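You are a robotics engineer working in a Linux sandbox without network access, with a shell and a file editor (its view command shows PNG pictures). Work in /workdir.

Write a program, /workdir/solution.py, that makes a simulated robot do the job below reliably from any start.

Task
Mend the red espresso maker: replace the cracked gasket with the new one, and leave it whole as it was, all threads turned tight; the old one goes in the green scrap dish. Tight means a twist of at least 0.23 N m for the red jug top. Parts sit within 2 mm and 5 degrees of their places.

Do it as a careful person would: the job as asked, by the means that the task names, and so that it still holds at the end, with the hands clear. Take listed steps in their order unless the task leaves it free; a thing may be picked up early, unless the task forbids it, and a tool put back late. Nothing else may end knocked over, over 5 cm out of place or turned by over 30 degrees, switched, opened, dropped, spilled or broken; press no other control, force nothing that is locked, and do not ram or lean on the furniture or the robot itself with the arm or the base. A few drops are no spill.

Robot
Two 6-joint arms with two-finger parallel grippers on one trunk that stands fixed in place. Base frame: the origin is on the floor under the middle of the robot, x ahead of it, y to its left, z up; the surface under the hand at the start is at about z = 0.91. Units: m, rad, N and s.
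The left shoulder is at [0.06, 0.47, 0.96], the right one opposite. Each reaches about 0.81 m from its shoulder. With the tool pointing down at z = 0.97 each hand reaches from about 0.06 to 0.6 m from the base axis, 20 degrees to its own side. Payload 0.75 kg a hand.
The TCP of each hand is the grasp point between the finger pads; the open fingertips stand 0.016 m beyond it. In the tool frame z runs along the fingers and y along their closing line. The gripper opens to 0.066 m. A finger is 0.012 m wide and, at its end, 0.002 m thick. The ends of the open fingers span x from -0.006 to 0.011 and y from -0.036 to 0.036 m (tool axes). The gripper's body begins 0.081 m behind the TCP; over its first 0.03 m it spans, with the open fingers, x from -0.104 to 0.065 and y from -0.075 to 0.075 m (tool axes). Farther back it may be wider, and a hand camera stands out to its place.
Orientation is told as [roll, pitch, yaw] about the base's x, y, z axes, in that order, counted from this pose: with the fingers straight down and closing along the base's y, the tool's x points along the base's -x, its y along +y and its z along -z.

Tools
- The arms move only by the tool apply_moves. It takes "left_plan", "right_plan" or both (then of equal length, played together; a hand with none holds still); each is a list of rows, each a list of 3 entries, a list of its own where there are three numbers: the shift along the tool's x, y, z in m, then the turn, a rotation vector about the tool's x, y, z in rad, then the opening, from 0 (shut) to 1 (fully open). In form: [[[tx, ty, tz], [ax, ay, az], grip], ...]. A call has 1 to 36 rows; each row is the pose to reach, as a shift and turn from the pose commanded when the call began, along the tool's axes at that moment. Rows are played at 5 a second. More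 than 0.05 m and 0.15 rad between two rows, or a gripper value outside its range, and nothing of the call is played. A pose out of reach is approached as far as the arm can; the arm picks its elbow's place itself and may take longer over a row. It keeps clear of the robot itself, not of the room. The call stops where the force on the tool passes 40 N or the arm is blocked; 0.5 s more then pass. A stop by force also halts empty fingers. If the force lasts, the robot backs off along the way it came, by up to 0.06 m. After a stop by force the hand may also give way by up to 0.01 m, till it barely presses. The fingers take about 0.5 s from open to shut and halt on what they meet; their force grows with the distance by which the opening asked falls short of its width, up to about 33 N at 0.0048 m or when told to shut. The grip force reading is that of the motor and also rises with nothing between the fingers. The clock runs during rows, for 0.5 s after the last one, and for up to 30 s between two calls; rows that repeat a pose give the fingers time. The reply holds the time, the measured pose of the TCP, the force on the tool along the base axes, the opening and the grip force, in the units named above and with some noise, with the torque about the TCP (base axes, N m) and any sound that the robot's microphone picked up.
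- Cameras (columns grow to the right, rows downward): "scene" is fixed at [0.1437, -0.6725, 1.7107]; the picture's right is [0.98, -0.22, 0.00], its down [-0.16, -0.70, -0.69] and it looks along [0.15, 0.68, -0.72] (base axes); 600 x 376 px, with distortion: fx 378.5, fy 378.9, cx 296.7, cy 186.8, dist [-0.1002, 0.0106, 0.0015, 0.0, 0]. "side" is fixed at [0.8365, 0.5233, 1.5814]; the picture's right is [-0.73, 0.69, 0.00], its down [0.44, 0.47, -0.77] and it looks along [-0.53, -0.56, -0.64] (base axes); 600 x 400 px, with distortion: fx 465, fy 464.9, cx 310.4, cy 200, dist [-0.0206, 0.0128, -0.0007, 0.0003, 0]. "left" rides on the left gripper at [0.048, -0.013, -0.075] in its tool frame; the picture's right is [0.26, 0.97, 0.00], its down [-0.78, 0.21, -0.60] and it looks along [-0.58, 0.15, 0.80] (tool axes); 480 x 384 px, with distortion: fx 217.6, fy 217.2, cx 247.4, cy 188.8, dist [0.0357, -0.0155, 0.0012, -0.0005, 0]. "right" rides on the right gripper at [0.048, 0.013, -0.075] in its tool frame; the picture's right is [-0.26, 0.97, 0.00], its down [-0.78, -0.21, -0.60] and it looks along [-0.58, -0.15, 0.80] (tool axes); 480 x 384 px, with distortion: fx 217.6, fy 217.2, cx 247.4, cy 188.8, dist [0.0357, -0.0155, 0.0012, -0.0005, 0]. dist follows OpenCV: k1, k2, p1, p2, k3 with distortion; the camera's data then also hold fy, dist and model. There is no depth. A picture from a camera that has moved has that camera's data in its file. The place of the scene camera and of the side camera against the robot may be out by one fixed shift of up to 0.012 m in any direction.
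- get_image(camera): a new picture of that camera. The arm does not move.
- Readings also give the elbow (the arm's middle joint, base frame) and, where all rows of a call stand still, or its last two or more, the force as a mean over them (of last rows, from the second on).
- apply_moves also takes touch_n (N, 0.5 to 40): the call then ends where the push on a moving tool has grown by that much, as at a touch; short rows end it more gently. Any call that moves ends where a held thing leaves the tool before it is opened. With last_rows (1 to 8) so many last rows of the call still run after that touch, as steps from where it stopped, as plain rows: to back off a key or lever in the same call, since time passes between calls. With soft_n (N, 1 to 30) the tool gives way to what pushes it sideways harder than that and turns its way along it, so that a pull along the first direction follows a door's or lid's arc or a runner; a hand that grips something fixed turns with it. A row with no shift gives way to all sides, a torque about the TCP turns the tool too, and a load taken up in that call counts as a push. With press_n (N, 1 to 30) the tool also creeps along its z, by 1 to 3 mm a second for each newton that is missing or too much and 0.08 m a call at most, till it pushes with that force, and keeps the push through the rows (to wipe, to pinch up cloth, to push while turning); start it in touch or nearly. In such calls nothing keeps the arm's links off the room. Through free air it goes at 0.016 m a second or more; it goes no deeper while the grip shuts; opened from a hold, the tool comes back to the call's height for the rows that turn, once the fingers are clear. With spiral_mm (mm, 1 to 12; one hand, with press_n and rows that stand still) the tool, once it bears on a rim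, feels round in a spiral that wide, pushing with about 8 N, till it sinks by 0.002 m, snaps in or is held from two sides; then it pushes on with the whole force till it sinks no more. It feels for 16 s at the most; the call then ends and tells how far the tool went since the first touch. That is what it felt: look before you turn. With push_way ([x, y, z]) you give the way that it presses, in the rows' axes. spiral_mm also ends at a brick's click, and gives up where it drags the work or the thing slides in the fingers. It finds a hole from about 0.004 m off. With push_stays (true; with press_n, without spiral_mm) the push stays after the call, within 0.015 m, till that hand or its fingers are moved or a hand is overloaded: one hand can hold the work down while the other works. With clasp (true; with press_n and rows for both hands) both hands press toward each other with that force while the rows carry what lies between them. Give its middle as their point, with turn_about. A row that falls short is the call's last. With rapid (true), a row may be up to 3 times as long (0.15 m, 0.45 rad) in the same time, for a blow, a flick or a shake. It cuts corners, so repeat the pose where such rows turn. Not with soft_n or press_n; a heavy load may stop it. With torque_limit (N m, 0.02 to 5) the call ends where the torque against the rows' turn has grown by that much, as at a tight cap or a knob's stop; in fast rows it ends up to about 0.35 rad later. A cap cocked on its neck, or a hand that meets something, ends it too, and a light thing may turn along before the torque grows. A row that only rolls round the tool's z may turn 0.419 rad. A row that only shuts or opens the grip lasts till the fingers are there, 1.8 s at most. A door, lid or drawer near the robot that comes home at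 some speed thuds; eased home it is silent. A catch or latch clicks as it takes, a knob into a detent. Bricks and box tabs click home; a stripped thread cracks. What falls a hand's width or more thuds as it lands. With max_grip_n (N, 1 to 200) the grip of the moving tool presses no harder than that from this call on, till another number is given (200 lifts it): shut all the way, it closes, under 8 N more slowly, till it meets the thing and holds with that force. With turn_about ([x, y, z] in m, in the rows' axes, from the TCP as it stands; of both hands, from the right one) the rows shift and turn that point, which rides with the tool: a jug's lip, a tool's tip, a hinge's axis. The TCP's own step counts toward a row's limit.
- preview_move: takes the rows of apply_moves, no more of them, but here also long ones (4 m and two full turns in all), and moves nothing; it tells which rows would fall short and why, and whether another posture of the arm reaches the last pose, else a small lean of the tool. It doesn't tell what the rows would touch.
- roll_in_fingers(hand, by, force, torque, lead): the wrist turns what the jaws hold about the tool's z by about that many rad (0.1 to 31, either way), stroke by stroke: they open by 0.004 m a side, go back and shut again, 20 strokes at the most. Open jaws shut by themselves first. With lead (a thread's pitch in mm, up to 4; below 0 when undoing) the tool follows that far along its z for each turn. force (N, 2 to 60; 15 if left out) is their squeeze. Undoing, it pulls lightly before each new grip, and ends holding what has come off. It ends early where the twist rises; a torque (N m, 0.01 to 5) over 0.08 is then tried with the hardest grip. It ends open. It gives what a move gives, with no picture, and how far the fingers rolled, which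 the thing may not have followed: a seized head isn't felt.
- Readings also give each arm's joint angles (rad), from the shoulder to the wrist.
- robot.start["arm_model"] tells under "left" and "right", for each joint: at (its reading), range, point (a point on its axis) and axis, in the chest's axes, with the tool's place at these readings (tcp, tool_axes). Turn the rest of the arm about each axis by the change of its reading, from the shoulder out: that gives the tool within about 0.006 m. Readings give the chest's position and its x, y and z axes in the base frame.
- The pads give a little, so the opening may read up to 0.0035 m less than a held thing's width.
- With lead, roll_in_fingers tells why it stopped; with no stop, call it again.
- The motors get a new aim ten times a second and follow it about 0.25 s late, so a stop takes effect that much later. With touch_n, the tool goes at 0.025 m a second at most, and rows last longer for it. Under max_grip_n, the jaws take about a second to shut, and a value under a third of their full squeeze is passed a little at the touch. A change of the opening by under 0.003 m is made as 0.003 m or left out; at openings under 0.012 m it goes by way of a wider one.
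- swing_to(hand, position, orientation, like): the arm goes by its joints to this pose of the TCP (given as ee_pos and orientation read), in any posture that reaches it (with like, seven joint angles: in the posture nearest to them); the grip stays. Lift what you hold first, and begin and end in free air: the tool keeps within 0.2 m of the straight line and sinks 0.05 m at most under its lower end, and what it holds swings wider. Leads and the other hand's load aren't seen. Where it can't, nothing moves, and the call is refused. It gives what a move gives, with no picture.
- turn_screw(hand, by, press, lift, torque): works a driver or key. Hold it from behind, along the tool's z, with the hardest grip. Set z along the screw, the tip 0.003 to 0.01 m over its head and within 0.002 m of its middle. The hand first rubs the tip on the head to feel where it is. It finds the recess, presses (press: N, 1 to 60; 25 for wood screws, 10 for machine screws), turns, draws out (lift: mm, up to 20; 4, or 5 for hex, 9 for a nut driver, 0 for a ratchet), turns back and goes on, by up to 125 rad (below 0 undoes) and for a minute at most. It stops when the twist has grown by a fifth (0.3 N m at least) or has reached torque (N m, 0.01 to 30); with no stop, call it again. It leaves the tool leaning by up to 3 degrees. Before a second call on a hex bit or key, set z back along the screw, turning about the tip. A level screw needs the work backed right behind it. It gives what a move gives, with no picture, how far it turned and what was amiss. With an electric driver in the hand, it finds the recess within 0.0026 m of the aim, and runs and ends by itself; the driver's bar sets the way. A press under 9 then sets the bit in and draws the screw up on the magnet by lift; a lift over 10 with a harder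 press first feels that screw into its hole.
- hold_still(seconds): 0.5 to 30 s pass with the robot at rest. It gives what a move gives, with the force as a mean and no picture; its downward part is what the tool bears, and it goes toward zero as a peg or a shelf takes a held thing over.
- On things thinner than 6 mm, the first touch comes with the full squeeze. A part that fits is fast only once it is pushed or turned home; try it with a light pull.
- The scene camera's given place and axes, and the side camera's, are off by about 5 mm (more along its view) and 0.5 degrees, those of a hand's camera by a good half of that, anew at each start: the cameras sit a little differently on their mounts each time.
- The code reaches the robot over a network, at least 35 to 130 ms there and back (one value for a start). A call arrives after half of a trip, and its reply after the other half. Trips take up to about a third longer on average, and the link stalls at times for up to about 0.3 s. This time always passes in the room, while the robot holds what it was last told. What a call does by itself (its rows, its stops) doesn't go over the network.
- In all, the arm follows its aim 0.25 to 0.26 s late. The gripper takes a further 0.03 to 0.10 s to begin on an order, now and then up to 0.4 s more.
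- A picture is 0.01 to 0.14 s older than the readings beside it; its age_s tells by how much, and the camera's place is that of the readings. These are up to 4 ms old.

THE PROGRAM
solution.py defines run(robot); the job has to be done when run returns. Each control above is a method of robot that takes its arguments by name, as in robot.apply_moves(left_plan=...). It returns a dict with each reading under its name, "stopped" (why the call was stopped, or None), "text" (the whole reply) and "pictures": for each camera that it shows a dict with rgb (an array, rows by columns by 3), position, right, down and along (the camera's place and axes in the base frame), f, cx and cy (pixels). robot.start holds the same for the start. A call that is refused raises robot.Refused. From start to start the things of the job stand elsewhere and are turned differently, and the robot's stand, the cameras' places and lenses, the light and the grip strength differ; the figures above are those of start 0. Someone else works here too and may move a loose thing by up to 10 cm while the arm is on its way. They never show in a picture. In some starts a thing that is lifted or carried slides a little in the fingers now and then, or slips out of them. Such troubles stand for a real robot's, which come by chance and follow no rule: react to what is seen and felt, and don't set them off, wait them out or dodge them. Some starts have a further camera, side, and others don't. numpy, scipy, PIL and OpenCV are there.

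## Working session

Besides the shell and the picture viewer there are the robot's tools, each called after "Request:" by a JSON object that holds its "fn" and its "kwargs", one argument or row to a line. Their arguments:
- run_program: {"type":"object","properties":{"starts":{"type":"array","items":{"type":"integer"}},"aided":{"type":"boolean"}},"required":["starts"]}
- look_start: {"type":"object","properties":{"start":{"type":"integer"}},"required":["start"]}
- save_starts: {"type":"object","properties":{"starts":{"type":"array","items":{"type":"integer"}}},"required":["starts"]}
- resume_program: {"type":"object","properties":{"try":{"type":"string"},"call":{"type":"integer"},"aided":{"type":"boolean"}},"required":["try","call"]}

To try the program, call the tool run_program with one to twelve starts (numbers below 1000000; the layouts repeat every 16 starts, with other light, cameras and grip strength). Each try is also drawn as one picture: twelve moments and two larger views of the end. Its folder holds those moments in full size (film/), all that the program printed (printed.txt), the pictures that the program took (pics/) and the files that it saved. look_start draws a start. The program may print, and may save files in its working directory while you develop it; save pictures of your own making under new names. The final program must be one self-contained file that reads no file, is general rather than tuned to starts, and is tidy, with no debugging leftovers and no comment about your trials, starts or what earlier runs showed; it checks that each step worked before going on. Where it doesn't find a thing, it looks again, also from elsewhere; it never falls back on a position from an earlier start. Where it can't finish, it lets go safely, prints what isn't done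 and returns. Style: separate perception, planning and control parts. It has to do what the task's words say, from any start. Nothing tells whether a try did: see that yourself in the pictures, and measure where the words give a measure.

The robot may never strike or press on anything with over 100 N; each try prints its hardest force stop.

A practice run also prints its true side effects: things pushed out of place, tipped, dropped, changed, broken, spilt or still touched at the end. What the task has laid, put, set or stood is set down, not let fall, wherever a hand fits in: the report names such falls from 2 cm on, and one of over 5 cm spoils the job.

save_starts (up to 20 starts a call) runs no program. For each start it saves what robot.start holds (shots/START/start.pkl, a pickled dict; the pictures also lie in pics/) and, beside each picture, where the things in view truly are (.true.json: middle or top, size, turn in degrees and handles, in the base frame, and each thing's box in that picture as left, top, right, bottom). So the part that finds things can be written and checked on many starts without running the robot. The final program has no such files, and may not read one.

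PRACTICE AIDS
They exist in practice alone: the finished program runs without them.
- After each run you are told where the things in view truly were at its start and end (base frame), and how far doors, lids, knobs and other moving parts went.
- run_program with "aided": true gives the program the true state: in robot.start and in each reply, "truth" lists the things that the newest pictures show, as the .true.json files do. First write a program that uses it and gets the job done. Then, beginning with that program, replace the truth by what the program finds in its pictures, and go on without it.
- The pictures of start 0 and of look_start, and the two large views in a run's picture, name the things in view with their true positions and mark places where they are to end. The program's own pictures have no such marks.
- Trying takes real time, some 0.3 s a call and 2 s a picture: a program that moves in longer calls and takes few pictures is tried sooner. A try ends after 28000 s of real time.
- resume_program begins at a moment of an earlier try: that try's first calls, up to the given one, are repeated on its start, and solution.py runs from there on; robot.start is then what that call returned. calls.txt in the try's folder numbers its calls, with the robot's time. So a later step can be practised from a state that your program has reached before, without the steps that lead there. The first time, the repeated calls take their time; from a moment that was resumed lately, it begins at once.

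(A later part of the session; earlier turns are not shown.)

```bash
cd /workdir; cat src/g_hands.py; cat dev/hook2.py; cat dev/x5.py dev/x6.py dev/x7.py
```

```text
# ----------------------------------------------------------------------------
# Control: fetching things and laying them down
# ----------------------------------------------------------------------------

PINCH_SLACK = np.array([0.002, 0.001, 0.00022, 0.03, 0.02, 0.06])
PINCH_WIDTHS = (0.0033, 0.005)
LIFT_STRIDE = 0.004


class Hands:
    """Both arms, moving things about."""

    def __init__(self, link, world):
        self.world = world
        self.arms = {hand: Arm(link, hand, world.counter) for hand in HANDS}
        self.planner = Planner(world, {hand: arm.chain for hand, arm in self.arms.items()})
        self.held = None  # The carry that is under way.
        self.pinch_depth = 0.0006

    def other(self, arm):
        return self.arms[HANDS[arm.hand == "left"]]

    # Empty hands

    def travel(self, arm, goal, opening=None):
        """Brings the empty hand through free air to a pose."""
        errors = arm.errors[:6]
        last = arm.chain.posture(goal.shifted(-arm.errors[6:]), FULL_REACH)
        if last is None:
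            raise Setback(f"the {arm.hand} arm does not reach")
        for q in plan_route(arm.chain, arm.read_q() + errors, last, arm.opening, self.world.solids(), self.other(arm).balls):
            arm.swing(q - errors)
        if opening is not None and abs(arm.opening - opening) > 0.003:
            arm.open(opening)

    def retire(self, arm):
        rest = lookouts(arm.hand)[-1]
        if norm(arm.pose.p - rest.p) > 0.03:
            self.travel(arm, rest)

    def alone(self, hand):
        """The arm of a hand, with the other one out of its way."""
        self.retire(self.other(self.arms[hand]))
        return self.arms[hand]

    def search(self, name):
        """Looks from many places for a thing that is not where it was thought to be."""
        for hand, pose in self.planner.vantages(name):
            with suppress(Setback):
                arm = self.alone(hand)
                self.travel(arm, pose, FULL_OPENING)
                if self.world.recheck(name, arm.look()):
                    return
        raise Trouble(f"the {name} is not to be found")

    def inspect(self, arm, name):
        """Looks at a thing, and gives its pose."""
        if not self.world.recheck(name, arm.look()):
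            raise Missing(name)
        return as_it_lies(self.world.places[name])

    def confirm(self, arm, name):
        """Gives a thing's pose from a new look; a setback if it is not about as it was thought to be."""
        before = self.world.places[name]
        place = self.inspect(arm, name)
        step = before.step_to(place)
        if norm(step[:3]) > 0.015 or norm(step[3:5]) > 0.12 or abs(step[5]) > 0.35:
            raise Setback(f"the {name} has moved")
        return place

    # Gripping

    def approach(self, arm, name, grip):
        """Brings the open fingers to just over a thing, looking at it on the way in. Gives the tool's pose for the grip."""
        style = STYLES[name]
        self.travel(arm, (as_it_lies(self.world.places[name]) @ grip).shifted(UP * style.hover), style.opening)
        near = (self.confirm(arm, name) @ grip).shifted(UP * style.near)
        arm.move(near)
        arm.settle(near, 3 * style.slack)
        return self.confirm(arm, name) @ grip

    def take(self, arm, name, grip):
        style = STYLES[name]
        arm.settle(self.approach(arm, name, grip), style.slack)
        self.world.touched()
        if not style.widths[0] < arm.shut(style.force) < style.widths[1]:
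            self.let_go(arm, name)
            raise Setback(f"the fingers did not close rightly on the {name}")
        self.held = Carry(arm.hand, name, as_it_lies(self.world.places[name]).inverse() @ arm.pose, None)

    def let_go(self, arm, name):
        arm.open(STYLES[name].opening)
        self.held = None
        arm.move(arm.chain.leaned(arm.pose.shifted(UP * STYLES[name].hover), FULL_REACH - 0.004), 0.01)

    def unseat(self, name):
        """Frees a gasket from the funnel's lip, which leaves the fingers about a millimetre of its wall. They feel
        their way down to that, and lay the gasket askew on the lip, where it can be gripped well."""
        world, style = self.world, STYLES[name]
        hand, grip = self.planner.grip(name)
        arm = self.alone(hand)
        self.approach(arm, name, grip)
        for _ in range(8):
            if world.off_seat(name) > 0.005:
                return
            ring = upright(*world.places[name].p[:2], SEATS[name], world.places[name].yaw)
            goal = (ring @ grip).shifted(UP * (style.depth - self.pinch_depth))
            arm.settle(goal, PINCH_SLACK, 30)
            h0 = arm.pose.outward(FINGERTIP)[2] - COUNTER
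            width = arm.shut(style.force)
            say("pinch", self.pinch_depth, h0, arm.pose.outward(FINGERTIP)[2] - COUNTER, width, arm.reading("grasp_force"))
            self.pinch_depth += 0.0003 if width < 0.0046 else -0.0003
            if PINCH_WIDTHS[0] < width < PINCH_WIDTHS[1]:
                shift = world.seat(name).p - ring.p + 0.009 * unit((ring.p - goal.outward(FINGERTIP)) * [1, 1, 0])
                lifted = goal.shifted(UP * 0.0045)
                arm.follow(between(arm.pose, lifted, 0.0015, 0.1) + between(lifted, lifted.shifted(shift), 0.002, 0.1))
            arm.open(style.opening)
            arm.rise(0.008)
            self.inspect(arm, name)
        raise Setback(f"the {name} does not come off its seat")

    # Carrying

    def _load_pose(self, arm):
        return arm.pose @ self.held.grip.inverse()

    def _guard(self, arm, stopped):
        """Checks that a move has left the thing in the fingers."""
        name = self.held.name
        if arm.opening < STYLES[name].widths[0] - 0.002:
            self.world.dropped(name, self._load_pose(arm))
            self.let_go(arm, name)
            raise Missing(name)
        if stopped:
            raise Setback(f"the arm was stopped with the {name}")

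    def _regard(self, arm):
        """Looks how the thing sits in the fingers."""
        view = arm.look()
        self._guard(arm, None)
        seen = self.world.sight_held(self.held.name, view, self._load_pose(arm), arm.pose.outward(FINGERTIP))
        if seen is not None:
            self.held = self.held._replace(grip=seen.inverse() @ arm.pose)
        return view

    def _tool_for(self, arm, pose):
        """The tool's pose that puts the thing at a pose; if that is out of reach, the thing stays tilted as it is."""
        goal, load = pose @ self.held.grip, self._load_pose(arm)
        if arm.chain.posture(goal, FULL_REACH) is None:
            return arm.pose.shifted(pose.p - load.p + UP * 0.03 * math.sin(load.tilt))
        return goal

    def _carry(self, arm, target):
        """Carries the thing to just above a target. Where it has to rise, it does so gently and straight up."""
        poses = [self._load_pose(arm)]
        path = self.planner.path(self.held._replace(target=target), levelled(poses[0]))
        if path is None:
            raise Setback(f"there is no way to carry the {self.held.name}")
        for pose in path:
            if pose.height > poses[-1].height + 0.002:
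                poses += between(poses[-1], poses[-1].shifted(UP * (pose.height - poses[-1].height)), LIFT_STRIDE, 1)
            poses += between(poses[-1], pose, 0.02, 0.16)
        self._guard(arm, arm.follow([pose @ self.held.grip for pose in poses[1:]]))

    def _aim(self, arm, target, support):
        """The target, moved along with what the thing is to lie on."""
        if support is None or self.held.name == "jug":
            self._regard(arm)
            return target
        over, before = arm.pose, self.world.places[support]
        if self.held.name == "plate":
            self._guard(arm, arm.move(arm.chain.leaned(over.shifted(-0.035 * unit(over.R[:, 0] * [1, 1, 0])))))
        if not self.world.recheck(support, self._regard(arm)):
            raise Missing(support)
        shift = self.world.places[support].p - before.p
        if norm(shift) > 0.02:
            raise Setback(f"the {support} has moved")
        if self.held.name == "plate":
            self._guard(arm, arm.move(over))
        return target.shifted(shift)

    def _lay(self, arm, target, exactly):
        """Lowers the thing to a target, and lets go."""
        name = self.held.name
        style = STYLES[name]
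        near = target.shifted(UP * (style.seat_near if exactly else 0.008))
        self._guard(arm, arm.move(self._tool_for(arm, near)))
        arm.settle(self._tool_for(arm, near), 3 * style.slack)
        if exactly:
            self._regard(arm)
        if name != "jug":
            drop = style.drop if exactly else 0.002
            arm.settle(self._tool_for(arm, target.shifted(UP * drop)), SEAT_SLACK if exactly else 2 * style.slack)
        else:
            if exactly:
                arm.settle(self._tool_for(arm, near), SEAT_SLACK)
            self._stand(arm, target)
        self._guard(arm, None)
        self.let_go(arm, name)

    def _stand(self, arm, target):
        """Lowers the jug till it stands; a setback if it does so too early, or not at all."""
        self._guard(arm, arm.move(self._tool_for(arm, target.shifted(UP * -0.004)), 0.003))
        self._regard(arm)
        height = self._load_pose(arm).height - target.height
        say("jug height", height)
        if not -0.0025 < height < 0.0035:
            raise Setback("the jug does not come to stand")

    def deliver(self, target, support=None):
        """Carries the thing that is in the hand to a target, and lays it down there. If that fails, it goes back."""
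        arm, name, world = self.arms[self.held.hand], self.held.name, self.world
        origin = levelled(world.places[name])
        try:
            self._carry(arm, target)
            target = self._aim(arm, target, support)
            self._lay(arm, target, support == "boiler")
        except Setback:
            if self.held:
                self._carry(arm, origin)
                self._lay(arm, origin, False)
                world.put(name, origin)
            raise
        world.put(name, target)
        arm.open()
        self.inspect(arm, name)

    def bring(self, name, targets, support=None, keep_turn=False):
        """Brings a thing to one of the targets, the best first, by way of the other hand if need be."""
        for _ in range(3):
            carry, last_leg = self.planner.leg(name, targets, keep_turn)
            say("carry", name, carry.hand, last_leg, carry.target)
            self.take(self.alone(carry.hand), name, carry.grip)
            self.deliver(carry.target, support if last_leg else None)
            if last_leg:
                return self.arms[carry.hand]
        raise Setback(f"the {name} does not get to its place")

    def set_down(self):
        """Lowers whatever is still in a hand till it rests on something, and lets go."""
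        if self.held:
            arm, name = self.arms[self.held.hand], self.held.name
            load = self._load_pose(arm)
            for height in np.arange(load.height, lying(self.world.load(name)[-1], load.p).height - 0.005, -0.004):
                arm.move(levelled(load).shifted(UP * (height - load.height)) @ self.held.grip)
                if self._load_pose(arm).height > height + 0.005:
                    break
            self.world.put(name, self._load_pose(arm))
            self.let_go(arm, name)


import pickle, time, glob, traceback, sys
np.set_printoptions(suppress=True, linewidth=200, precision=4)
class Logged:
    def __init__(s, robot):
        s.r = robot; s.start = robot.start; s.Refused = robot.Refused; s.n = 0; s.pics = 0; s.truth = s.start.get('truth'); s.log = []
    def __getattr__(s, name):
        if name.startswith('__'): raise AttributeError(name)
        def f(**k):
            s.n += 1; s.pics += name == 'get_image'
            t0 = time.time(); r = getattr(s.r, name)(**k); SPENT[name] = SPENT.get(name, 0) + time.time() - t0
            s.log.append((s.n, name, {a: b for a, b in k.items() if 'plan' not in a}, {a: b for a, b in r.items() if a != 'pictures'}))
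            if r.get('truth'): s.truth = r['truth']
            if r.get('stopped'): say('STOPPED', r['stopped'][:150])
            t = r.get('text', '')
            for line in t.splitlines():
                if 'sound' in line.lower() or 'heard' in line.lower() or 'microphone' in line.lower(): say('SOUND', line[:150])
            return r
        return f
    def __getstate__(s): return {'n': s.n, 'pics': s.pics}
    def __setstate__(s, d): s.__dict__.update(d)
ROBOT = None; VIEWS = []; SPENT = {}
def fmt(step): return '%s mm %s deg' % ((step[:3] * 1000).round(1), np.degrees(step[3:]).round(1))
def fpose(P): return '(%.1f %.1f h%.1f t%.1f y%.0f)' % (P.p[0] * 1000, P.p[1] * 1000, P.height * 1000, math.degrees(P.tilt), math.degrees(P.yaw))
def say(*a):
    print(ROBOT.n if ROBOT else '', *[fpose(x) if isinstance(x, Pose) else '%.4f' % x if isinstance(x, float) else x for x in a], flush=True)
TRUE_NAMES = {'jug': 'red jug top', 'boiler': 'two-cup boiler', 'plate': 'plate', 'old gasket': 'cracked', 'new gasket': 'new gasket', 'dish': 'dish', 'box': 'box'}
def truth(name):
    for t in (ROBOT.truth or []) if ROBOT else []:
        if TRUE_NAMES[name] in t['name']: return 'T %s y%s t%s %s' % (t.get('centre'), t.get('yaw'), t.get('tilt'), t.get('foot_top_z'))
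    return ''
def _wrap(cls, name, after):
    old = getattr(cls, name)
    def new(self, *a, **k):
        n = ROBOT.n if ROBOT else 0; r = old(self, *a, **k); after(self, a, r, n); return r
    setattr(cls, name, new)
def _look(arm, a, v, n):
    v.n = ROBOT.n; v.truth = ROBOT.truth; v.tool = arm.pose; c = View.__new__(View); c.__dict__.update(view_state(v)); VIEWS.append(c)
    if not v.located: say('   not located', arm.hand)
_wrap(Arm, 'look', _look)
_wrap(Arm, 'settle', lambda arm, a, r, n: (VERBOSE or not r or ROBOT.n - n > 6) and say('   settle', r, ROBOT.n - n, fmt(arm.miss(a[0]))))
_wrap(Arm, 'shut', lambda arm, a, r, n: VERBOSE and say('   shut', r))
_wrap(World, 'recheck', lambda w, a, r, n: (VERBOSE or not r) and say('   recheck', a[0], r, w.places[a[0]], truth(a[0])))
_wrap(World, 'align', lambda w, a, r, n: (VERBOSE or not r) and say('   align', r, w.places['boiler'], truth('boiler')))
_wrap(World, 'sight_held', lambda w, a, r, n: (VERBOSE or not r) and say('   held', a[0], r, 'guess', a[2], truth(a[0])))
def view_state(v): return {k: x for k, x in v.__dict__.items() if k not in ('smooth', 'light', 'colour')}
def view_restore(v, d):
    v.__dict__.update(d); v.smooth = cv2.GaussianBlur(v.rgb.astype(np.float32), (0, 0), 0.6); v.light = v.smooth.mean(2); v.colour = v.smooth / (v.level * np.exp(v.tint))
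View.__getstate__ = view_state; View.__setstate__ = view_restore
class Dumper(pickle.Pickler):
    def persistent_id(s, o): return o.__name__ if isinstance(o, type) and globals().get(o.__name__) is o else None
class Loader(pickle.Unpickler):
    def persistent_load(s, n): return globals()[n]
def _flat(o): return (_make, (type(o).__name__,), o.__getstate__() if type(o).__name__ in ('View', 'Logged') else o.__dict__)
def to_plain(o, memo):
    n = type(o).__name__
    if id(o) in memo: return memo[id(o)]
    if globals().get(n) is type(o):
        if isinstance(o, tuple): return {'__tuple': n, 'v': [to_plain(x, memo) for x in o]}
        r = memo[id(o)] = {'__class': n}
        d = o.__getstate__() if n in ('View', 'Logged') else o.__dict__
        r['d'] = {k: (None if n == 'Link' and k == 'readings' else to_plain(x, memo)) for k, x in d.items()}; return r
    if isinstance(o, dict):
        r = memo[id(o)] = {}; r.update({k: to_plain(x, memo) for k, x in o.items()}); return r
    if isinstance(o, list): return [to_plain(x, memo) for x in o]
    return o
def from_plain(o, memo):
    if id(o) in memo: return memo[id(o)]
    if isinstance(o, dict):
        if '__tuple' in o: return globals()[o['__tuple']](*[from_plain(x, memo) for x in o['v']])
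        if '__class' in o:
            c = globals()[o['__class']]; r = memo[id(o)] = c.__new__(c); d = {k: from_plain(x, memo) for k, x in o['d'].items()}
            r.__setstate__(d) if o['__class'] in ('View', 'Logged') else r.__dict__.update(d); return r
        r = memo[id(o)] = {}; r.update({k: from_plain(x, memo) for k, x in o.items()}); return r
    if isinstance(o, list): return [from_plain(x, memo) for x in o]
    return o
def save(o, f): pickle.dump(to_plain(o, {}), open(f, 'wb'))
def fetch(f): return from_plain(pickle.load(open(f, 'rb')), {})
def run(robot):
    global ROBOT
    ROBOT = Logged(robot); t0 = time.time(); first = 0
    if RESUME and robot.start['clock'] > 1:
        import re
        for f in sorted(glob.glob('/workdir/runs/*/printed.txt')):
            for m in re.finditer(r'== STEP (\d+) .* clock (\S+)', open(f).read()):
                if -0.1 < robot.start['clock'] - float(m[2]) < 4 and f.split('/')[3] in RESUME: first, folder = int(m[1]), f[:-12]
        print('RESUMED', folder, first); job = fetch(folder + '/state%d.pkl' % first)
        ROBOT.n = job.link.robot.n; job.link.robot = ROBOT; job.link.readings = robot.start
        job.world.__dict__.setdefault('home', job.__dict__.get('home')); job.hands.__dict__.setdefault('pinch_depth', 0.0002)
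    else: job = Job(ROBOT)
    try:
        for k, (what, step) in list(enumerate(job.steps()))[first:LAST + 1]:
            say('== STEP', k, what, 'pics', ROBOT.pics, '%.0fs' % (time.time() - t0), 'clock', job.link.readings['clock']); save(job, 'state%d.pkl' % k); job.persist(step)
        save(job, 'state%d.pkl' % (k + 1)); k < 8 or job.withdraw(); say('== DONE', 'pics', ROBOT.pics, '%.0fs' % (time.time() - t0))
    except Trouble as e: say('== TROUBLE', e); print(''.join(traceback.format_tb(e.__traceback__)[-3:]))
    except Exception: traceback.print_exc(file=sys.stdout, limit=-4)
    finally:
        say('TIME %.0f cpu %.0f' % (time.time() - t0, time.process_time()), {a: round(b) for a, b in SPENT.items()})
        save(VIEWS, 'views.pkl'); pickle.dump(ROBOT.log, open('log.pkl', 'wb')); save(job, 'stateX.pkl')
_withdraw = Job.withdraw
def withdraw(self):
    say('VERDICT', truth('jug'), truth('boiler'), truth('new gasket'), truth('plate'), truth('old gasket'), truth('dish'))
    say('== LOOSENING TEST')
    self.arrange()
    with self.boiler_held():
        self.crank(1, 0.36, 1.6)
    _withdraw(self)
Job.withdraw = withdraw
def tw():
    T = {t['name']: t for t in ROBOT.truth}; j, b = T['red jug top'], T['two-cup boiler']
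    return (j['yaw'] - b['yaw'] + 90) % 360 - 90, b['yaw'], j['foot_top_z'], j['centre'][2]
def fine(self, sense, span, limit, step=0.025, back=0):
    world, hands, arm = self.world, self.hands, self.arms[self.setup.worker]
    jug = world.places["jug"]
    span, spanner = best_spanner(arm.chain, jug, sense, span)
    hands.travel(arm, arm.chain.leaned(spanner.pose(jug, 0, SPANNER_SLACK, 0.05)), FULL_OPENING)
    angle, torque = 0.0, 0.0; out = []
    for up in (0.022, 0.0):
        jug = hands.confirm(arm, "jug")
        goal = spanner.pose(jug, 0, SPANNER_SLACK, up)
        arm.move(goal, 0.005 + up / 4)
        arm.settle(goal, CRANK_SLACK)
    arm.move(spanner.pose(jug, 0, 0.05), twist=0.04); angle = -0.05
    while angle < span - 0.01 and torque < limit:
        arm.follow([spanner.pose(jug, angle + step * share) for share in (0.5, 1)])
        angle, torque = angle + step, arm.wrist_torque
        t = tw(); out.append('%d:%.2f[b%d]' % (t[0], torque, t[1]))
    say('FINE', sense, ' '.join(out), t[2:], hands.other(arm).opening)
    hands.other(arm).look()
    angle = max(0.0, angle + sense * wrapped(arm.pose.yaw - spanner.pose(jug, angle).yaw))
    world.turn_jug(sense * angle)
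    up = max(0.0, arm.pose.height - spanner.pose(jug).height - 0.002)
    arm.move(spanner.pose(jug, angle, SPANNER_SLACK, up), twist=0.05)
    arm.move(arm.chain.leaned(arm.pose.shifted(UP * (0.04 - up))), 0.008)
    hands.inspect(arm, 'jug')
def restore(self):
    with self.boiler_held():
        fine(self, 1, 0.6, 1.5)
        fine(self, -1, 1.3, 0.8)
        fine(self, 1, 0.6, 1.5)
        fine(self, -1, 1.3, 0.6)
Job.restore = restore
def tw():
    T = {t['name']: t for t in ROBOT.truth}; j, b = T['red jug top'], T['two-cup boiler']
    return (j['yaw'] - b['yaw'] + 90) % 360 - 90, b['yaw'], j['foot_top_z'], j['centre'][2]
def fine(self, sense, span, limit, step=0.025, back=0):
    world, hands, arm = self.world, self.hands, self.arms[self.setup.worker]
    jug = world.places["jug"]
    span, spanner = best_spanner(arm.chain, jug, sense, span)
    hands.travel(arm, arm.chain.leaned(spanner.pose(jug, 0, SPANNER_SLACK, 0.05)), FULL_OPENING)
    angle, torque = 0.0, 0.0; out = []
    for up in (0.022, 0.0):
        jug = hands.confirm(arm, "jug")
        goal = spanner.pose(jug, 0, SPANNER_SLACK, up)
        arm.move(goal, 0.005 + up / 4)
        arm.settle(goal, CRANK_SLACK)
    arm.move(spanner.pose(jug, 0, 0.05), twist=0.04); angle = -0.05
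    while angle < span - 0.01 and torque < limit:
        arm.follow([spanner.pose(jug, angle + step * share) for share in (0.5, 1)])
        angle, torque = angle + step, arm.wrist_torque
        t = tw(); out.append('%d:%.2f[b%d]' % (t[0], torque, t[1]))
    say('FINE', sense, ' '.join(out), t[2:], hands.other(arm).opening)
    hands.other(arm).look()
    angle = max(0.0, angle + sense * wrapped(arm.pose.yaw - spanner.pose(jug, angle).yaw))
    world.turn_jug(sense * angle)
    up = max(0.0, arm.pose.height - spanner.pose(jug).height - 0.002)
    arm.move(spanner.pose(jug, angle, SPANNER_SLACK, up), twist=0.05)
    arm.move(arm.chain.leaned(arm.pose.shifted(UP * (0.04 - up))), 0.008)
    hands.inspect(arm, 'jug')
def T_(key): return [t for t in ROBOT.truth if key in t['name']][0]
def steps(self):
    global OVERTURN, SNUG, FIRST_CRANK
    mode = VARIANTS[T_('jug')['yaw']]; say('MODE', mode)
    def fit_gasket():
        world = self.world; arm = self.hands.alone(self.planner.nearest_hand(world.places['new gasket'].p))
        self.hands.travel(arm, arm.chain.leaned(above(arm.chain, world.places['new gasket'].p, 0.12)), FULL_OPENING); self.hands.inspect(arm, 'new gasket')
        g = world.places['new gasket']; world.places['new gasket'] = g.spun(math.radians(T_('new gasket')['yaw'] + 180) - g.yaw)
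        if world.off_seat('new gasket') > 0.004: self.hands.bring('new gasket', [world.seat('new gasket').spun(math.radians(mode[1] + d)) for d in (0, 360)], 'boiler', keep_turn=True)
        self.fit('new gasket')
    def fit_plate():
        world = self.world
        if world.off_seat('plate') > 0.004: self.hands.bring('plate', [world.seat('plate')], 'boiler', keep_turn=True)
        self.fit('plate')
    def back():
        global OVERTURN, SNUG, FIRST_CRANK
        if mode[0] == 'back': OVERTURN = math.radians(mode[1]); SNUG = OVERTURN + math.radians(45)
        else: SNUG = math.radians(75)
        FIRST_CRANK = SNUG + 0.5
        self.fit_jug()
    def tighten():
        self.spin_down(); self.arrange()
        with self.boiler_held():
            fine(self, -1, min(2.4, HANDLE_SWEEP + wrapped(self.world.places['jug'].yaw - self.setup.way)), 0.6, 0.04)
            fine(self, 1, 0.4, 1.5, 0.04)
    first = [("find", self.survey), ("off", self.take_jug_off)]
    mid = [] if mode[0] == 'back' else [("plate", self.park_plate), ("scrap", self.scrap_gasket), ("gasket", fit_gasket), ("plate back", fit_plate)]
    return first + mid + [("jug back", back), ("tight", tighten)]
Job.steps = steps
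VARIANTS = {-116.0: ('back', 34), -146.0: ('back', 75), -105.0: ('full', 0), -54.0: ('full', 0), -35.0: ('full', 100)}
```

```bash
cd /workdir; cat src/e_plans.py
```

```text
# ----------------------------------------------------------------------------
# Planning: room for the hands
# ----------------------------------------------------------------------------

# Balls that cover a hand, in tool axes: x, y, z, radius. A finger's y counts from its inner face.
FINGER_BALLS = np.array([[0.0045, 0.002, 0.011, 0.006], [0.003, 0.005, -0.003, 0.011], [0.001, 0.009, -0.024, 0.017],
                         [0.0, 0.013, -0.052, 0.026]])
BODY_BALLS = np.array([[0.0, y, -0.108, 0.031] for y in (-0.05, -0.025, 0.0, 0.025, 0.05)] + [
    [0.053, -0.013, -0.082, 0.013], [0.053, 0.013, -0.082, 0.013], [-0.080, 0.0, -0.128, 0.031],
    [-0.045, 0.0, -0.135, 0.020], [0.0, 0.0, -0.150, 0.042], [0.0, 0.0, -0.200, 0.045]])


def hand_balls(tool, opening=FULL_OPENING):
    fingers = FINGER_BALLS + [0, opening / 2, 0, 0]
    balls = np.vstack([fingers, fingers * [1, -1, 1, 1], BODY_BALLS])
    return np.c_[tool.outward(balls[:, :3]), balls[:, 3]]


def clearance(balls, solids):
    aside = np.linalg.norm(balls[:, None, :2] - solids[:, :2], axis=2) - solids[:, 4]
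    beyond = np.maximum(solids[:, 2] - balls[:, 2:3], balls[:, 2:3] - solids[:, 3])
    return float((np.hypot(aside.clip(0), beyond.clip(0)) - balls[:, 3:]).min(initial=1.0))


def ball_gap(first, second):
    return float((np.linalg.norm(first[:, None, :3] - second[:, :3], axis=2) - first[:, 3:] - second[:, 3]).min())


def solid_gap(first, second):
    aside = np.linalg.norm(first[:, None, :2] - second[:, :2], axis=2) - first[:, 4:] - second[:, 4]
    beyond = np.maximum(second[:, 2] - first[:, 3:4], first[:, 2:3] - second[:, 3])
    return float(np.maximum(aside, beyond).min(initial=1.0))


def plan_route(chain, first, last, opening, solids, other_hand):
    """Joint angles to pass through, so that the hand keeps clear of the things and of the other hand."""
    def room(q):
        balls = hand_balls(chain.pose(q), opening)
        return min(clearance(balls, np.vstack([solids, WORKTOP])), ball_gap(balls, other_hand))

    def margin(route):
        ends, least = (room(first), room(last)), 1.0
        for a, b in zip([first] + route, route):
            for share in np.linspace(0, 1, 2 + int(np.abs(b - a).max() / 0.08)):
                q = a + share * (b - a)
                wanted = min([0.03] + [end + 0.05 * np.abs(q - at).max() - 0.004 for end, at in zip(ends, (first, last))])
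                least = min(least, room(q) - wanted)
        return least

    best = (-1.0, None)
    for up, down in ((0, 0), (0.4, 0), (0, 0.4), (0.4, 0.4), (1, 0), (0, 1), (1, 1)):
        route = [chain.tucked(q, share) for q, share in ((first, up), (last, down)) if share] + [last]
        best = max(best, (margin(route), route), key=lambda option: option[0])
        if best[0] >= 0:
            break
    if best[0] < -0.015:
        raise Trouble("there is no clear way for the hand")
    return best[1]


# ----------------------------------------------------------------------------
# Planning: the grips
# ----------------------------------------------------------------------------

FINGERTIP = np.array([0.0045, 0.0, 0.0166])
TIP_CORNERS = np.array([[0.00937, 0.0, 0.01717], [-0.00052, 0.0, 0.01604]])
LEVEL_PITCH = 0.115
KNOB_IN_HAND = np.array([0.001, 0.0, 0.007])
HOLD_PITCH, HOLD_HEIGHT, HOLD_DEPTH = math.radians(22), 0.0345, 0.0025
WATCH_BACK = 0.12
SPANNER_SLACK = 0.15

# How a thing is handled: the opening to come with, how far the fingertips reach below a flat thing's frame, the
# squeeze, the least and most that the jaws may then read, the heights of the first and last look on the way in, that
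# of the last look over its seat, that from which it is let go, the tool's pitches to choose from, and the slack on
# each of the tool's axes.
Style = namedtuple("Style", "opening depth force widths hover near seat_near drop pitches slack")
FLAT_PITCHES = [LEVEL_PITCH + lean for lean in (0, 0.15, -0.15, 0.3, -0.3, 0.45)]
RING_STYLE = Style(0.015, 0.0023, 12, (0.0038, 0.0056), 0.025, 0.006, 0.006, 0.0015, FLAT_PITCHES,
                   np.array([0.0015, 0.0007, 0.0005, 0.015, 0.02, 0.04]))
STYLES = {"jug": Style(0.033, 0.0, 200, (0.013, 0.017), 0.028, 0.004, 0.016, 0.0, [0, -0.15, -0.3, -0.45, -0.6],
                       np.array([0.001, 0.001, 0.0012, 0.008, 0.008, 0.05])),
          "plate": Style(FULL_OPENING, 0.0012, 10, (0.053, 0.0575), 0.025, 0.007, 0.005, 0.0005, FLAT_PITCHES,
                         np.array([0.002, 0.0007, 0.0005, 0.007, 0.02, 0.05])),
          "old gasket": RING_STYLE,
          "new gasket": RING_STYLE._replace(widths=(0.0029, 0.0052))}
SEAT_SLACK = np.array([0.0005, 0.0005, 0.0006, 0.008, 0.008, 0.01])


def grip_on(name, hand, pitch):
    """The tool's pose in a thing's frame: on the jug's knob, across the plate, or on a gasket's wall with the
    gasket on the side that the hand's camera faces."""
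    axes = tool_axes(0, pitch, 0)
    if name == "jug":
        return Pose(UP * KNOB_HEIGHT - axes @ KNOB_IN_HAND, axes)
    corners = TIP_CORNERS @ axes.T
    dipped = np.maximum(corners[:, 2].min() + 0.0025 - corners[:, 2], 0)
    tip = np.r_[dipped @ corners[:, :2] / dipped.sum(), corners[:, 2].min()]
    aside = 0.0 if name == "plate" else 0.0255 if hand == "right" else -0.0255
    return Pose(np.array([0, aside, -STYLES[name].depth]) - tip, axes)


def holder_pose(boiler, way, back=0.0):
    """Nearly level fingers round the boiler's waist, pointing along a bearing; or drawn back from there."""
    axes = tool_axes(0, HOLD_PITCH - math.pi / 2, way)
    rise = 0.5 * max(0.0, back - 0.06)
    return Pose(boiler.p + UP * (HOLD_HEIGHT + rise) + heading(way) * (HOLD_DEPTH - back) - axes @ FINGERTIP, axes)


class Spanner(namedtuple("Spanner", "sense flipped")):
    """The open hand as a spanner: one finger behind the handle, one against the lid's rim. Sense 1 loosens. Flipped,
    the two fingers change places."""

    def pose(self, jug, angle=0.0, slack=0.0, up=0.0):
        grip = Pose([0.0265, self.sense * 0.0142, 0.1315 + up], tool_axes(0, 0, self.sense * (math.radians(219.2) - slack)))
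        tool = jug.spun(self.sense * angle) @ grip
        return tool @ Pose([0.008, 0, 0]).spun(math.pi) if self.flipped else tool

    def stroke(self, chain, jug, span):
        """How far, up to a span, an arm can turn the jug in this way."""
        last = chain.posture(self.pose(jug, 0, SPANNER_SLACK, 0.022))
        for angle in np.linspace(0, span, 2 + int(span / 0.1)):
            q = chain.posture(self.pose(jug, angle))
            if q is None or last is None or abs(q[5] - last[5]) > 1:
                return max(0.0, angle - 0.15)
            last = q
        return span


def best_spanner(chain, jug, sense, span):
    spanners = (Spanner(sense, flipped) for flipped in (False, True))
    return max(((spanner.stroke(chain, jug, span), spanner) for spanner in spanners), key=lambda option: option[0])


def above(chain, place, height, roll=0.0):
    """The fingertips at a height over a place, pointing down, with the wrist rolled from its middle."""
    axes = tool_axes(0, 0, bearing(place - chain.shoulder) + roll)
    return Pose(np.r_[place[:2], COUNTER + height] - axes @ FINGERTIP, axes)


# Where the left hand looks from, as x, y, yaw: for the survey, whose last is its rest, and for things not yet found.
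LOOKOUTS = ((0.25, 0.28, 0.1), (0.27, 0.14, 0.6), (0.25, 0.45, 0.15))
FURTHER_LOOKOUTS = ((0.36, 0.12, 0.6), (0.40, 0.30, 0.2), (0.40, 0.48, 0.0), (0.30, 0.36, 0.7))


def lookouts(hand, places=LOOKOUTS):
    side = 1 if hand == "left" else -1
    return [Pose([x, side * y, COUNTER + 0.225], tool_axes(0, 0, -side * yaw)) for x, y, yaw in places]


def valve_lookouts(chain, boiler):
    """Poses with the camera on the valve's side of the boiler, then on its other sides."""
    for side in boiler.yaw + math.pi / 2 + np.radians([0, -90, 90, 180]):
        poses = (chain.leaned(Pose(boiler.p + heading(side) * 0.035 + UP * 0.195, tool_axes(0, 0, side + math.pi + roll)))
                 for roll in (0, 0.4, -0.4))
        yield from [pose for pose in poses if chain.posture(pose) is not None][:1]


# ----------------------------------------------------------------------------
# Planning: who does what, and where
# ----------------------------------------------------------------------------

# The tool's pose is place @ grip, from the thing's present place to the target.
Carry = namedtuple("Carry", "hand name grip target")
# The worker turns the jug from above while the helper, pointing along the way, holds the boiler. The valve then has
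# to lie beyond the helper's fingertips, and the handle may sweep only so far to either side.
Setup = namedtuple("Setup", "worker helper boiler way")

SPOTS = np.array([[x, y, COUNTER] for x in np.arange(0.29, 0.58, 0.015) for y in np.arange(-0.36, 0.54, 0.015)])
SPINS = np.radians(np.arange(0, 360, 15))
HEADROOM = 0.012
CRANK_SPAN = 1.25
HANDLE_FROM_WAY = np.radians([-42, -24])
HANDLE_SWEEP = math.radians(108)


class Planner:
    def __init__(self, world, chains):
        self.world, self.chains = world, chains

    def _distance(self, hand, points):
        return np.linalg.norm(np.atleast_2d(points)[:, :2] - self.chains[hand].shoulder[:2], axis=1)

    def nearest_hand(self, place):
        return min(HANDS, key=lambda hand: self._distance(hand, place)[0])

    def _shape(self, name):
        return sum((SOLIDS[part] for part in self.world.load(name)), [])

    def _gaps(self, radius, *without):
        """For each spot, the room that a thing of this radius has there."""
        solids = self.world.solids(*without)
        aside = np.linalg.norm(SPOTS[:, None, :2] - solids[:, :2], axis=2) - solids[:, 4]
        return np.minimum(aside.min(1), self.world.room(SPOTS) + 0.005) - radius

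    def spots(self, name, cost):
        """Free places on the counter for a thing, the best first. cost is one number for each of SPOTS."""
        load = self.world.load(name)
        gaps = self._gaps(SOLIDS[name][0][3], *load)
        cost = cost + 4 * np.maximum(0.055 - gaps, 0) + 3 * np.maximum(self.world.front + 0.11 - SPOTS[:, 0], 0)
        if "jug" not in load:
            cost = cost + 2 * np.maximum(0.135 - np.linalg.norm((SPOTS - self.world.places["jug"].p)[:, :2], axis=1), 0)
        return [lying(load[-1], SPOTS[k]) for k in np.argsort(cost) if gaps[k] > 0.02 and cost[k] < 10]

    def parking(self, name, hand):
        """Spots near the boiler for a part that is to go back, off the middle where the hands pass things on."""
        reach = self._distance(hand, SPOTS)
        cost = np.linalg.norm(SPOTS - self.world.places["boiler"].p, axis=1) + 0.1 * (np.abs(SPOTS[:, 1]) < 0.09)
        return self.spots(name, cost + 2 * np.maximum(reach - 0.44, 0) + 10 * ((reach > 0.51) | (reach < 0.24)))[:25]

    def jug_stand(self, held):
        """Where to stand the jug, which is in the hand already."""
        for spot in self.parking("jug", held.hand):
            carry = self.carry(held.hand, "jug", spot, grip=held.grip)
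            if carry:
                return carry.target
        raise Trouble("there is no place to stand the jug")

    def _raised_side(self, name, place):
        """The way to the side by which a gasket must be taken if it lies askew, or else None."""
        to_boiler = (self.world.places["boiler"].p - place.p) * [1, 1, 0]
        if name in SHADES and place.height > 0.05 and 0.004 < norm(to_boiler) < 0.03:
            return unit(to_boiler)
        return unit(place.R[:, 2] * [-1, -1, 0]) if name in SHADES and place.tilt > ASKEW else None

    def _stances(self, hand, name, place, grip, spins):
        """Of the grip's turns about the thing's axis, those at which the hand can work: cost, turn, the wrist's roll."""
        chain, style, world = self.chains[hand], STYLES[name], self.world
        body = placed(self._shape(name)[:1], place)
        under = [part for part, pose in world.places.items() if solid_gap(body, placed(SOLIDS[part], pose)) < 0.004]
        solids, found = world.solids(*world.load(name), *under), []
        side = self._raised_side(name, place)
        for spin in spins:
            tool = place.spun(spin) @ grip
            q = chain.posture(tool) if side is None or (tool.outward(FINGERTIP) - place.p) @ side > 0.016 else None
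            if q is not None and chain.posture(tool.shifted(UP * style.hover)) is not None:
                room = clearance(hand_balls(tool, style.opening), solids)
                if room > 0.005:
                    cost = 0.05 * abs(q[5]) + 20 * max(0, 0.025 - room) + 5 * max(0, chain.stretch(tool) - 0.55)
                    found.append((cost, spin, q[5]))
        return found

    def grip(self, name):
        """A hand and its grip for working on a thing where it is."""
        place = self.world.places[name]
        for pitch in STYLES[name].pitches:
            stances = [(cost, hand, spin) for hand in HANDS
                       for cost, spin, _ in self._stances(hand, name, place, grip_on(name, hand, pitch), SPINS)]
            if stances:
                _, hand, spin = min(stances)
                return hand, Pose([0, 0, 0]).spun(spin) @ grip_on(name, hand, pitch)
        raise Trouble(f"no hand reaches the {name}")

    def carry(self, hand, name, target, keep_turn=False, place=None, grip=None, pitches=6):
        """A way for one hand to bring a thing to a target, or None. With grip, the thing is in the hand already."""
        place = place or self.world.places[name]
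        if self._distance(hand, [place.p, target.p]).max() > 0.72:
            return None
        for base in [grip] if grip else [grip_on(name, hand, pitch) for pitch in STYLES[name].pitches[:pitches]]:
            starts = [(0, 0, 0)] if grip else self._stances(hand, name, place, base, SPINS)
            ends = starts and self._stances(hand, name, target, base, [s[1] for s in starts] if keep_turn else SPINS)
            pairs = sorted((a[0] + b[0] + 0.1 * abs(a[2] - b[2]), a[1], b[1]) for a in starts for b in ends
                           if a[1] == b[1] or not keep_turn)
            for _, first, last in pairs[:12]:
                carry = Carry(hand, name, Pose([0, 0, 0]).spun(first) @ base, target.spun(last - first))
                if self.path(carry, place) is not None:
                    return carry
        return None

    def relay(self, name, target, keep_turn, pitches):
        """A carry to a spot from where the other hand can go on to the target, or None."""
        place = self.world.places[name]
        giver = self.nearest_hand(place.p)
        taker = HANDS[giver == "left"]
        far = np.maximum(self._distance(giver, SPOTS), self._distance(taker, SPOTS))
        for spot in self.spots(name, 2 * far + 10 * (far > 0.66))[:25]:
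            carry = self.carry(taker, name, target, place=spot, pitches=pitches) and self.carry(giver, name, spot, pitches=pitches)
            if carry and self.carry(taker, name, target, keep_turn, carry.target, pitches=pitches):
                return carry
        return None

    def leg(self, name, targets, keep_turn):
        """The next carry that brings a thing toward one of the targets, and whether it is the last."""
        for pitches in (4, 6):
            for target in targets:
                for hand in sorted(HANDS, key=lambda hand: self._distance(hand, target.p)[0]):
                    carry = self.carry(hand, name, target, keep_turn, pitches=pitches)
                    if carry:
                        return carry, True
            carry = self.relay(name, targets[0], keep_turn, pitches) if targets else None
            if carry:
                return carry, False
        raise Trouble(f"no hand can bring the {name} to its place")

    def vantages(self, name):
        """Hands and their poses from which to search for a thing, the most promising first."""
        last, solids = self.world.places[name].p, self.world.solids()
        heights = (0.095, 0.135, 0.185) if name in ("plate", "boiler") else (0.185,)
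        for away in (0.0, 0.09, 0.18):
            for angle in np.linspace(0, 2 * math.pi, 1 + int(away / 0.018), endpoint=False):
                place = last + away * heading(angle)
                hand = self.nearest_hand(place)
                chain = self.chains[hand]
                poses = (chain.leaned(above(chain, place, height)) for height in heights
                         if height > 0.18 or place[0] < self.world.front + 0.03 or self.world.room(place)[0] > 0.02)
                usable = [pose for pose in poses if chain.posture(pose) is not None and clearance(hand_balls(pose), solids) > 0.015]
                if usable and in_work_area(place):
                    yield hand, usable[0]

    def path(self, carry, place):
        """The thing's poses from just above a place to just above the target, as low as it may go; or None."""
        chain, world, name = self.chains[carry.hand], self.world, carry.name
        shape, solids = self._shape(name), np.vstack([world.solids(*world.load(name)), WORKTOP])
        if solid_gap(placed(shape, carry.target)[3:5], solids) < 0.01:
            return None
        rolls = [wrapped((end @ carry.grip).yaw + math.pi - bearing(end.p - chain.shoulder)) for end in (place, carry.target)]
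        spin = rolls[1] - rolls[0] + bearing(carry.target.p - chain.shoulder) - bearing(place.p - chain.shoulder)
        shift = (carry.target.p - place.p) * [1, 1, 0]
        shares = np.linspace(0, 1, 2 + int(max(norm(shift) / 0.018, abs(spin) / 0.15)))
        options = []
        for bow in (0, 0.06, -0.06, 0.12, -0.12)[:5 if norm(shift) > 0.1 else 1]:
            points = place.p + np.outer(shares, shift) + np.outer(np.sin(math.pi * shares) ** 0.7 * bow, unit(np.cross(UP, shift)))
            poses = [upright(x, y, 0, place.yaw + share * spin) for (x, y, _), share in zip(points, shares)]
            heights = np.array([self._clear_height(pose, shape, carry, solids) for pose in poses])
            heights = np.max([heights, np.r_[heights[1:], 0], np.r_[place.height, heights[:-1]]], 0)
            if world.load(name) == ["jug"]:
                heights = np.maximum.accumulate(heights[::-1])[::-1]
            poses = [pose.shifted(UP * height) for pose, height in zip(poses, heights)]
            overhangs = bow and points[1:-1, 0].min() < world.front + 0.05
            if not overhangs and all(chain.posture(pose @ carry.grip, FULL_REACH - 0.003) is not None for pose in poses):
                options.append((heights.max() + 0.1 * abs(bow), poses))
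        return min(options, key=lambda option: option[0])[1] if options else None

    def _clear_height(self, pose, shape, carry, solids):
        """The height to which a thing must be raised from a pose, so that it and the hand pass over what is there."""
        balls, body = hand_balls(pose @ carry.grip, STYLES[carry.name].opening), placed(shape, pose)
        parts = np.vstack([body[:, [0, 1, 2, 4]], balls - np.outer(balls[:, 3], [0, 0, 1, 0])])
        over = np.linalg.norm(parts[:, None, :2] - solids[:, :2], axis=2) < parts[:, 3:] + solids[:, 4] + 0.012
        height = ((solids[:, 3] - parts[:, 2:3])[over]).max() + HEADROOM
        unknown = self.world.room(pose.p)[0] < shape[0][3]
        return max(height, COUNTER + 0.04 - body[:, 2].min()) if unknown else height

    def setup(self):
        """Where the pot is to stand for both hands to work at it, as near to its present place as may be."""
        boiler, load = self.world.places["boiler"], ("jug", "boiler")
        spots, home = np.vstack([boiler.p, SPOTS]), self.world.home or boiler
        gaps = np.r_[0.04, self._gaps(0.039, *load)]
        ways, options = np.radians(np.arange(-120, 121, 6)), []
        for worker, helper in (HANDS, HANDS[::-1]):
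            near, far = self._distance(worker, spots), self._distance(helper, spots)
            base = (6 * np.linalg.norm(spots - boiler.p, axis=1) + 3 * np.linalg.norm(spots - home.p, axis=1)
                    + 10 * np.maximum(near - 0.46, 0) + 10 * np.maximum(far - 0.74, 0) + 20 * np.maximum(0.04 - gaps, 0))
            for k in np.flatnonzero((gaps > 0.02) & (0.27 < near) & (near < 0.5) & (far < 0.81)):
                for way in ways[np.abs(wrapped(ways - bearing(spots[k] - self.chains[helper].shoulder))) < 1.0]:
                    as_it_is = k == 0 and HANDLE_FROM_WAY[0] <= wrapped(boiler.yaw - way) <= HANDLE_FROM_WAY[1]
                    yaw = boiler.yaw if as_it_is else way + HANDLE_FROM_WAY.mean()
                    cost = base[k] + 0.5 * (not as_it_is) + 0.2 * abs(wrapped(yaw - boiler.yaw))
                    options.append((cost, worker, helper, k, yaw, way))
        solids, best = self.world.solids(*load), (math.inf, None)
        for cost, worker, helper, k, yaw, way in sorted(options):
            if cost >= best[0]:
                break
            setup = Setup(worker, helper, upright(*spots[k, :2], 0, yaw), way)
            best = min(best, (cost + self._strain(setup, solids), setup), key=lambda option: option[0])
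        if best[1] is None:
            raise Trouble("there is no place where both hands can work at the pot")
        return best[1]

    def _strain(self, setup, solids):
        """How awkward a setup is for the hands; infinite if they can't work there."""
        worker, helper, boiler = self.chains[setup.worker], self.chains[setup.helper], setup.boiler
        strain = 0.0
        for back in (0.0, 0.03, 0.06, WATCH_BACK):
            tool = holder_pose(boiler, setup.way, back)
            q, balls = helper.posture(tool), hand_balls(tool)
            low = balls[(balls[:, 2] - balls[:, 3] < COUNTER + 0.045) & (balls[:, 0] > self.world.front + 0.04)]
            room = min(clearance(balls, solids), (self.world.room(low) - low[:, 3] + 0.01).min(initial=1.0))
            if q is None or abs(q[4]) < 0.22 or room < 0.008:
                return math.inf
            strain = max(strain, 30 * max(0, 0.025 - room) + 2 * max(0, 0.35 - abs(q[4])))
        for sense, first, last in ((1, 0.0, CRANK_SPAN), (-1, CRANK_SPAN, -0.7)):
            stroke, spanner = best_spanner(worker, boiler.spun(first), sense, abs(last - first))
            if stroke < abs(last - first):
                return math.inf
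            strain += 0.1 * spanner.flipped
        if worker.posture(above(worker, boiler.p, 0.172)) is None:
            return math.inf
        return strain if any(self.carry(hand, "jug", self.world.jug_on(boiler), True) for hand in HANDS) else math.inf
```

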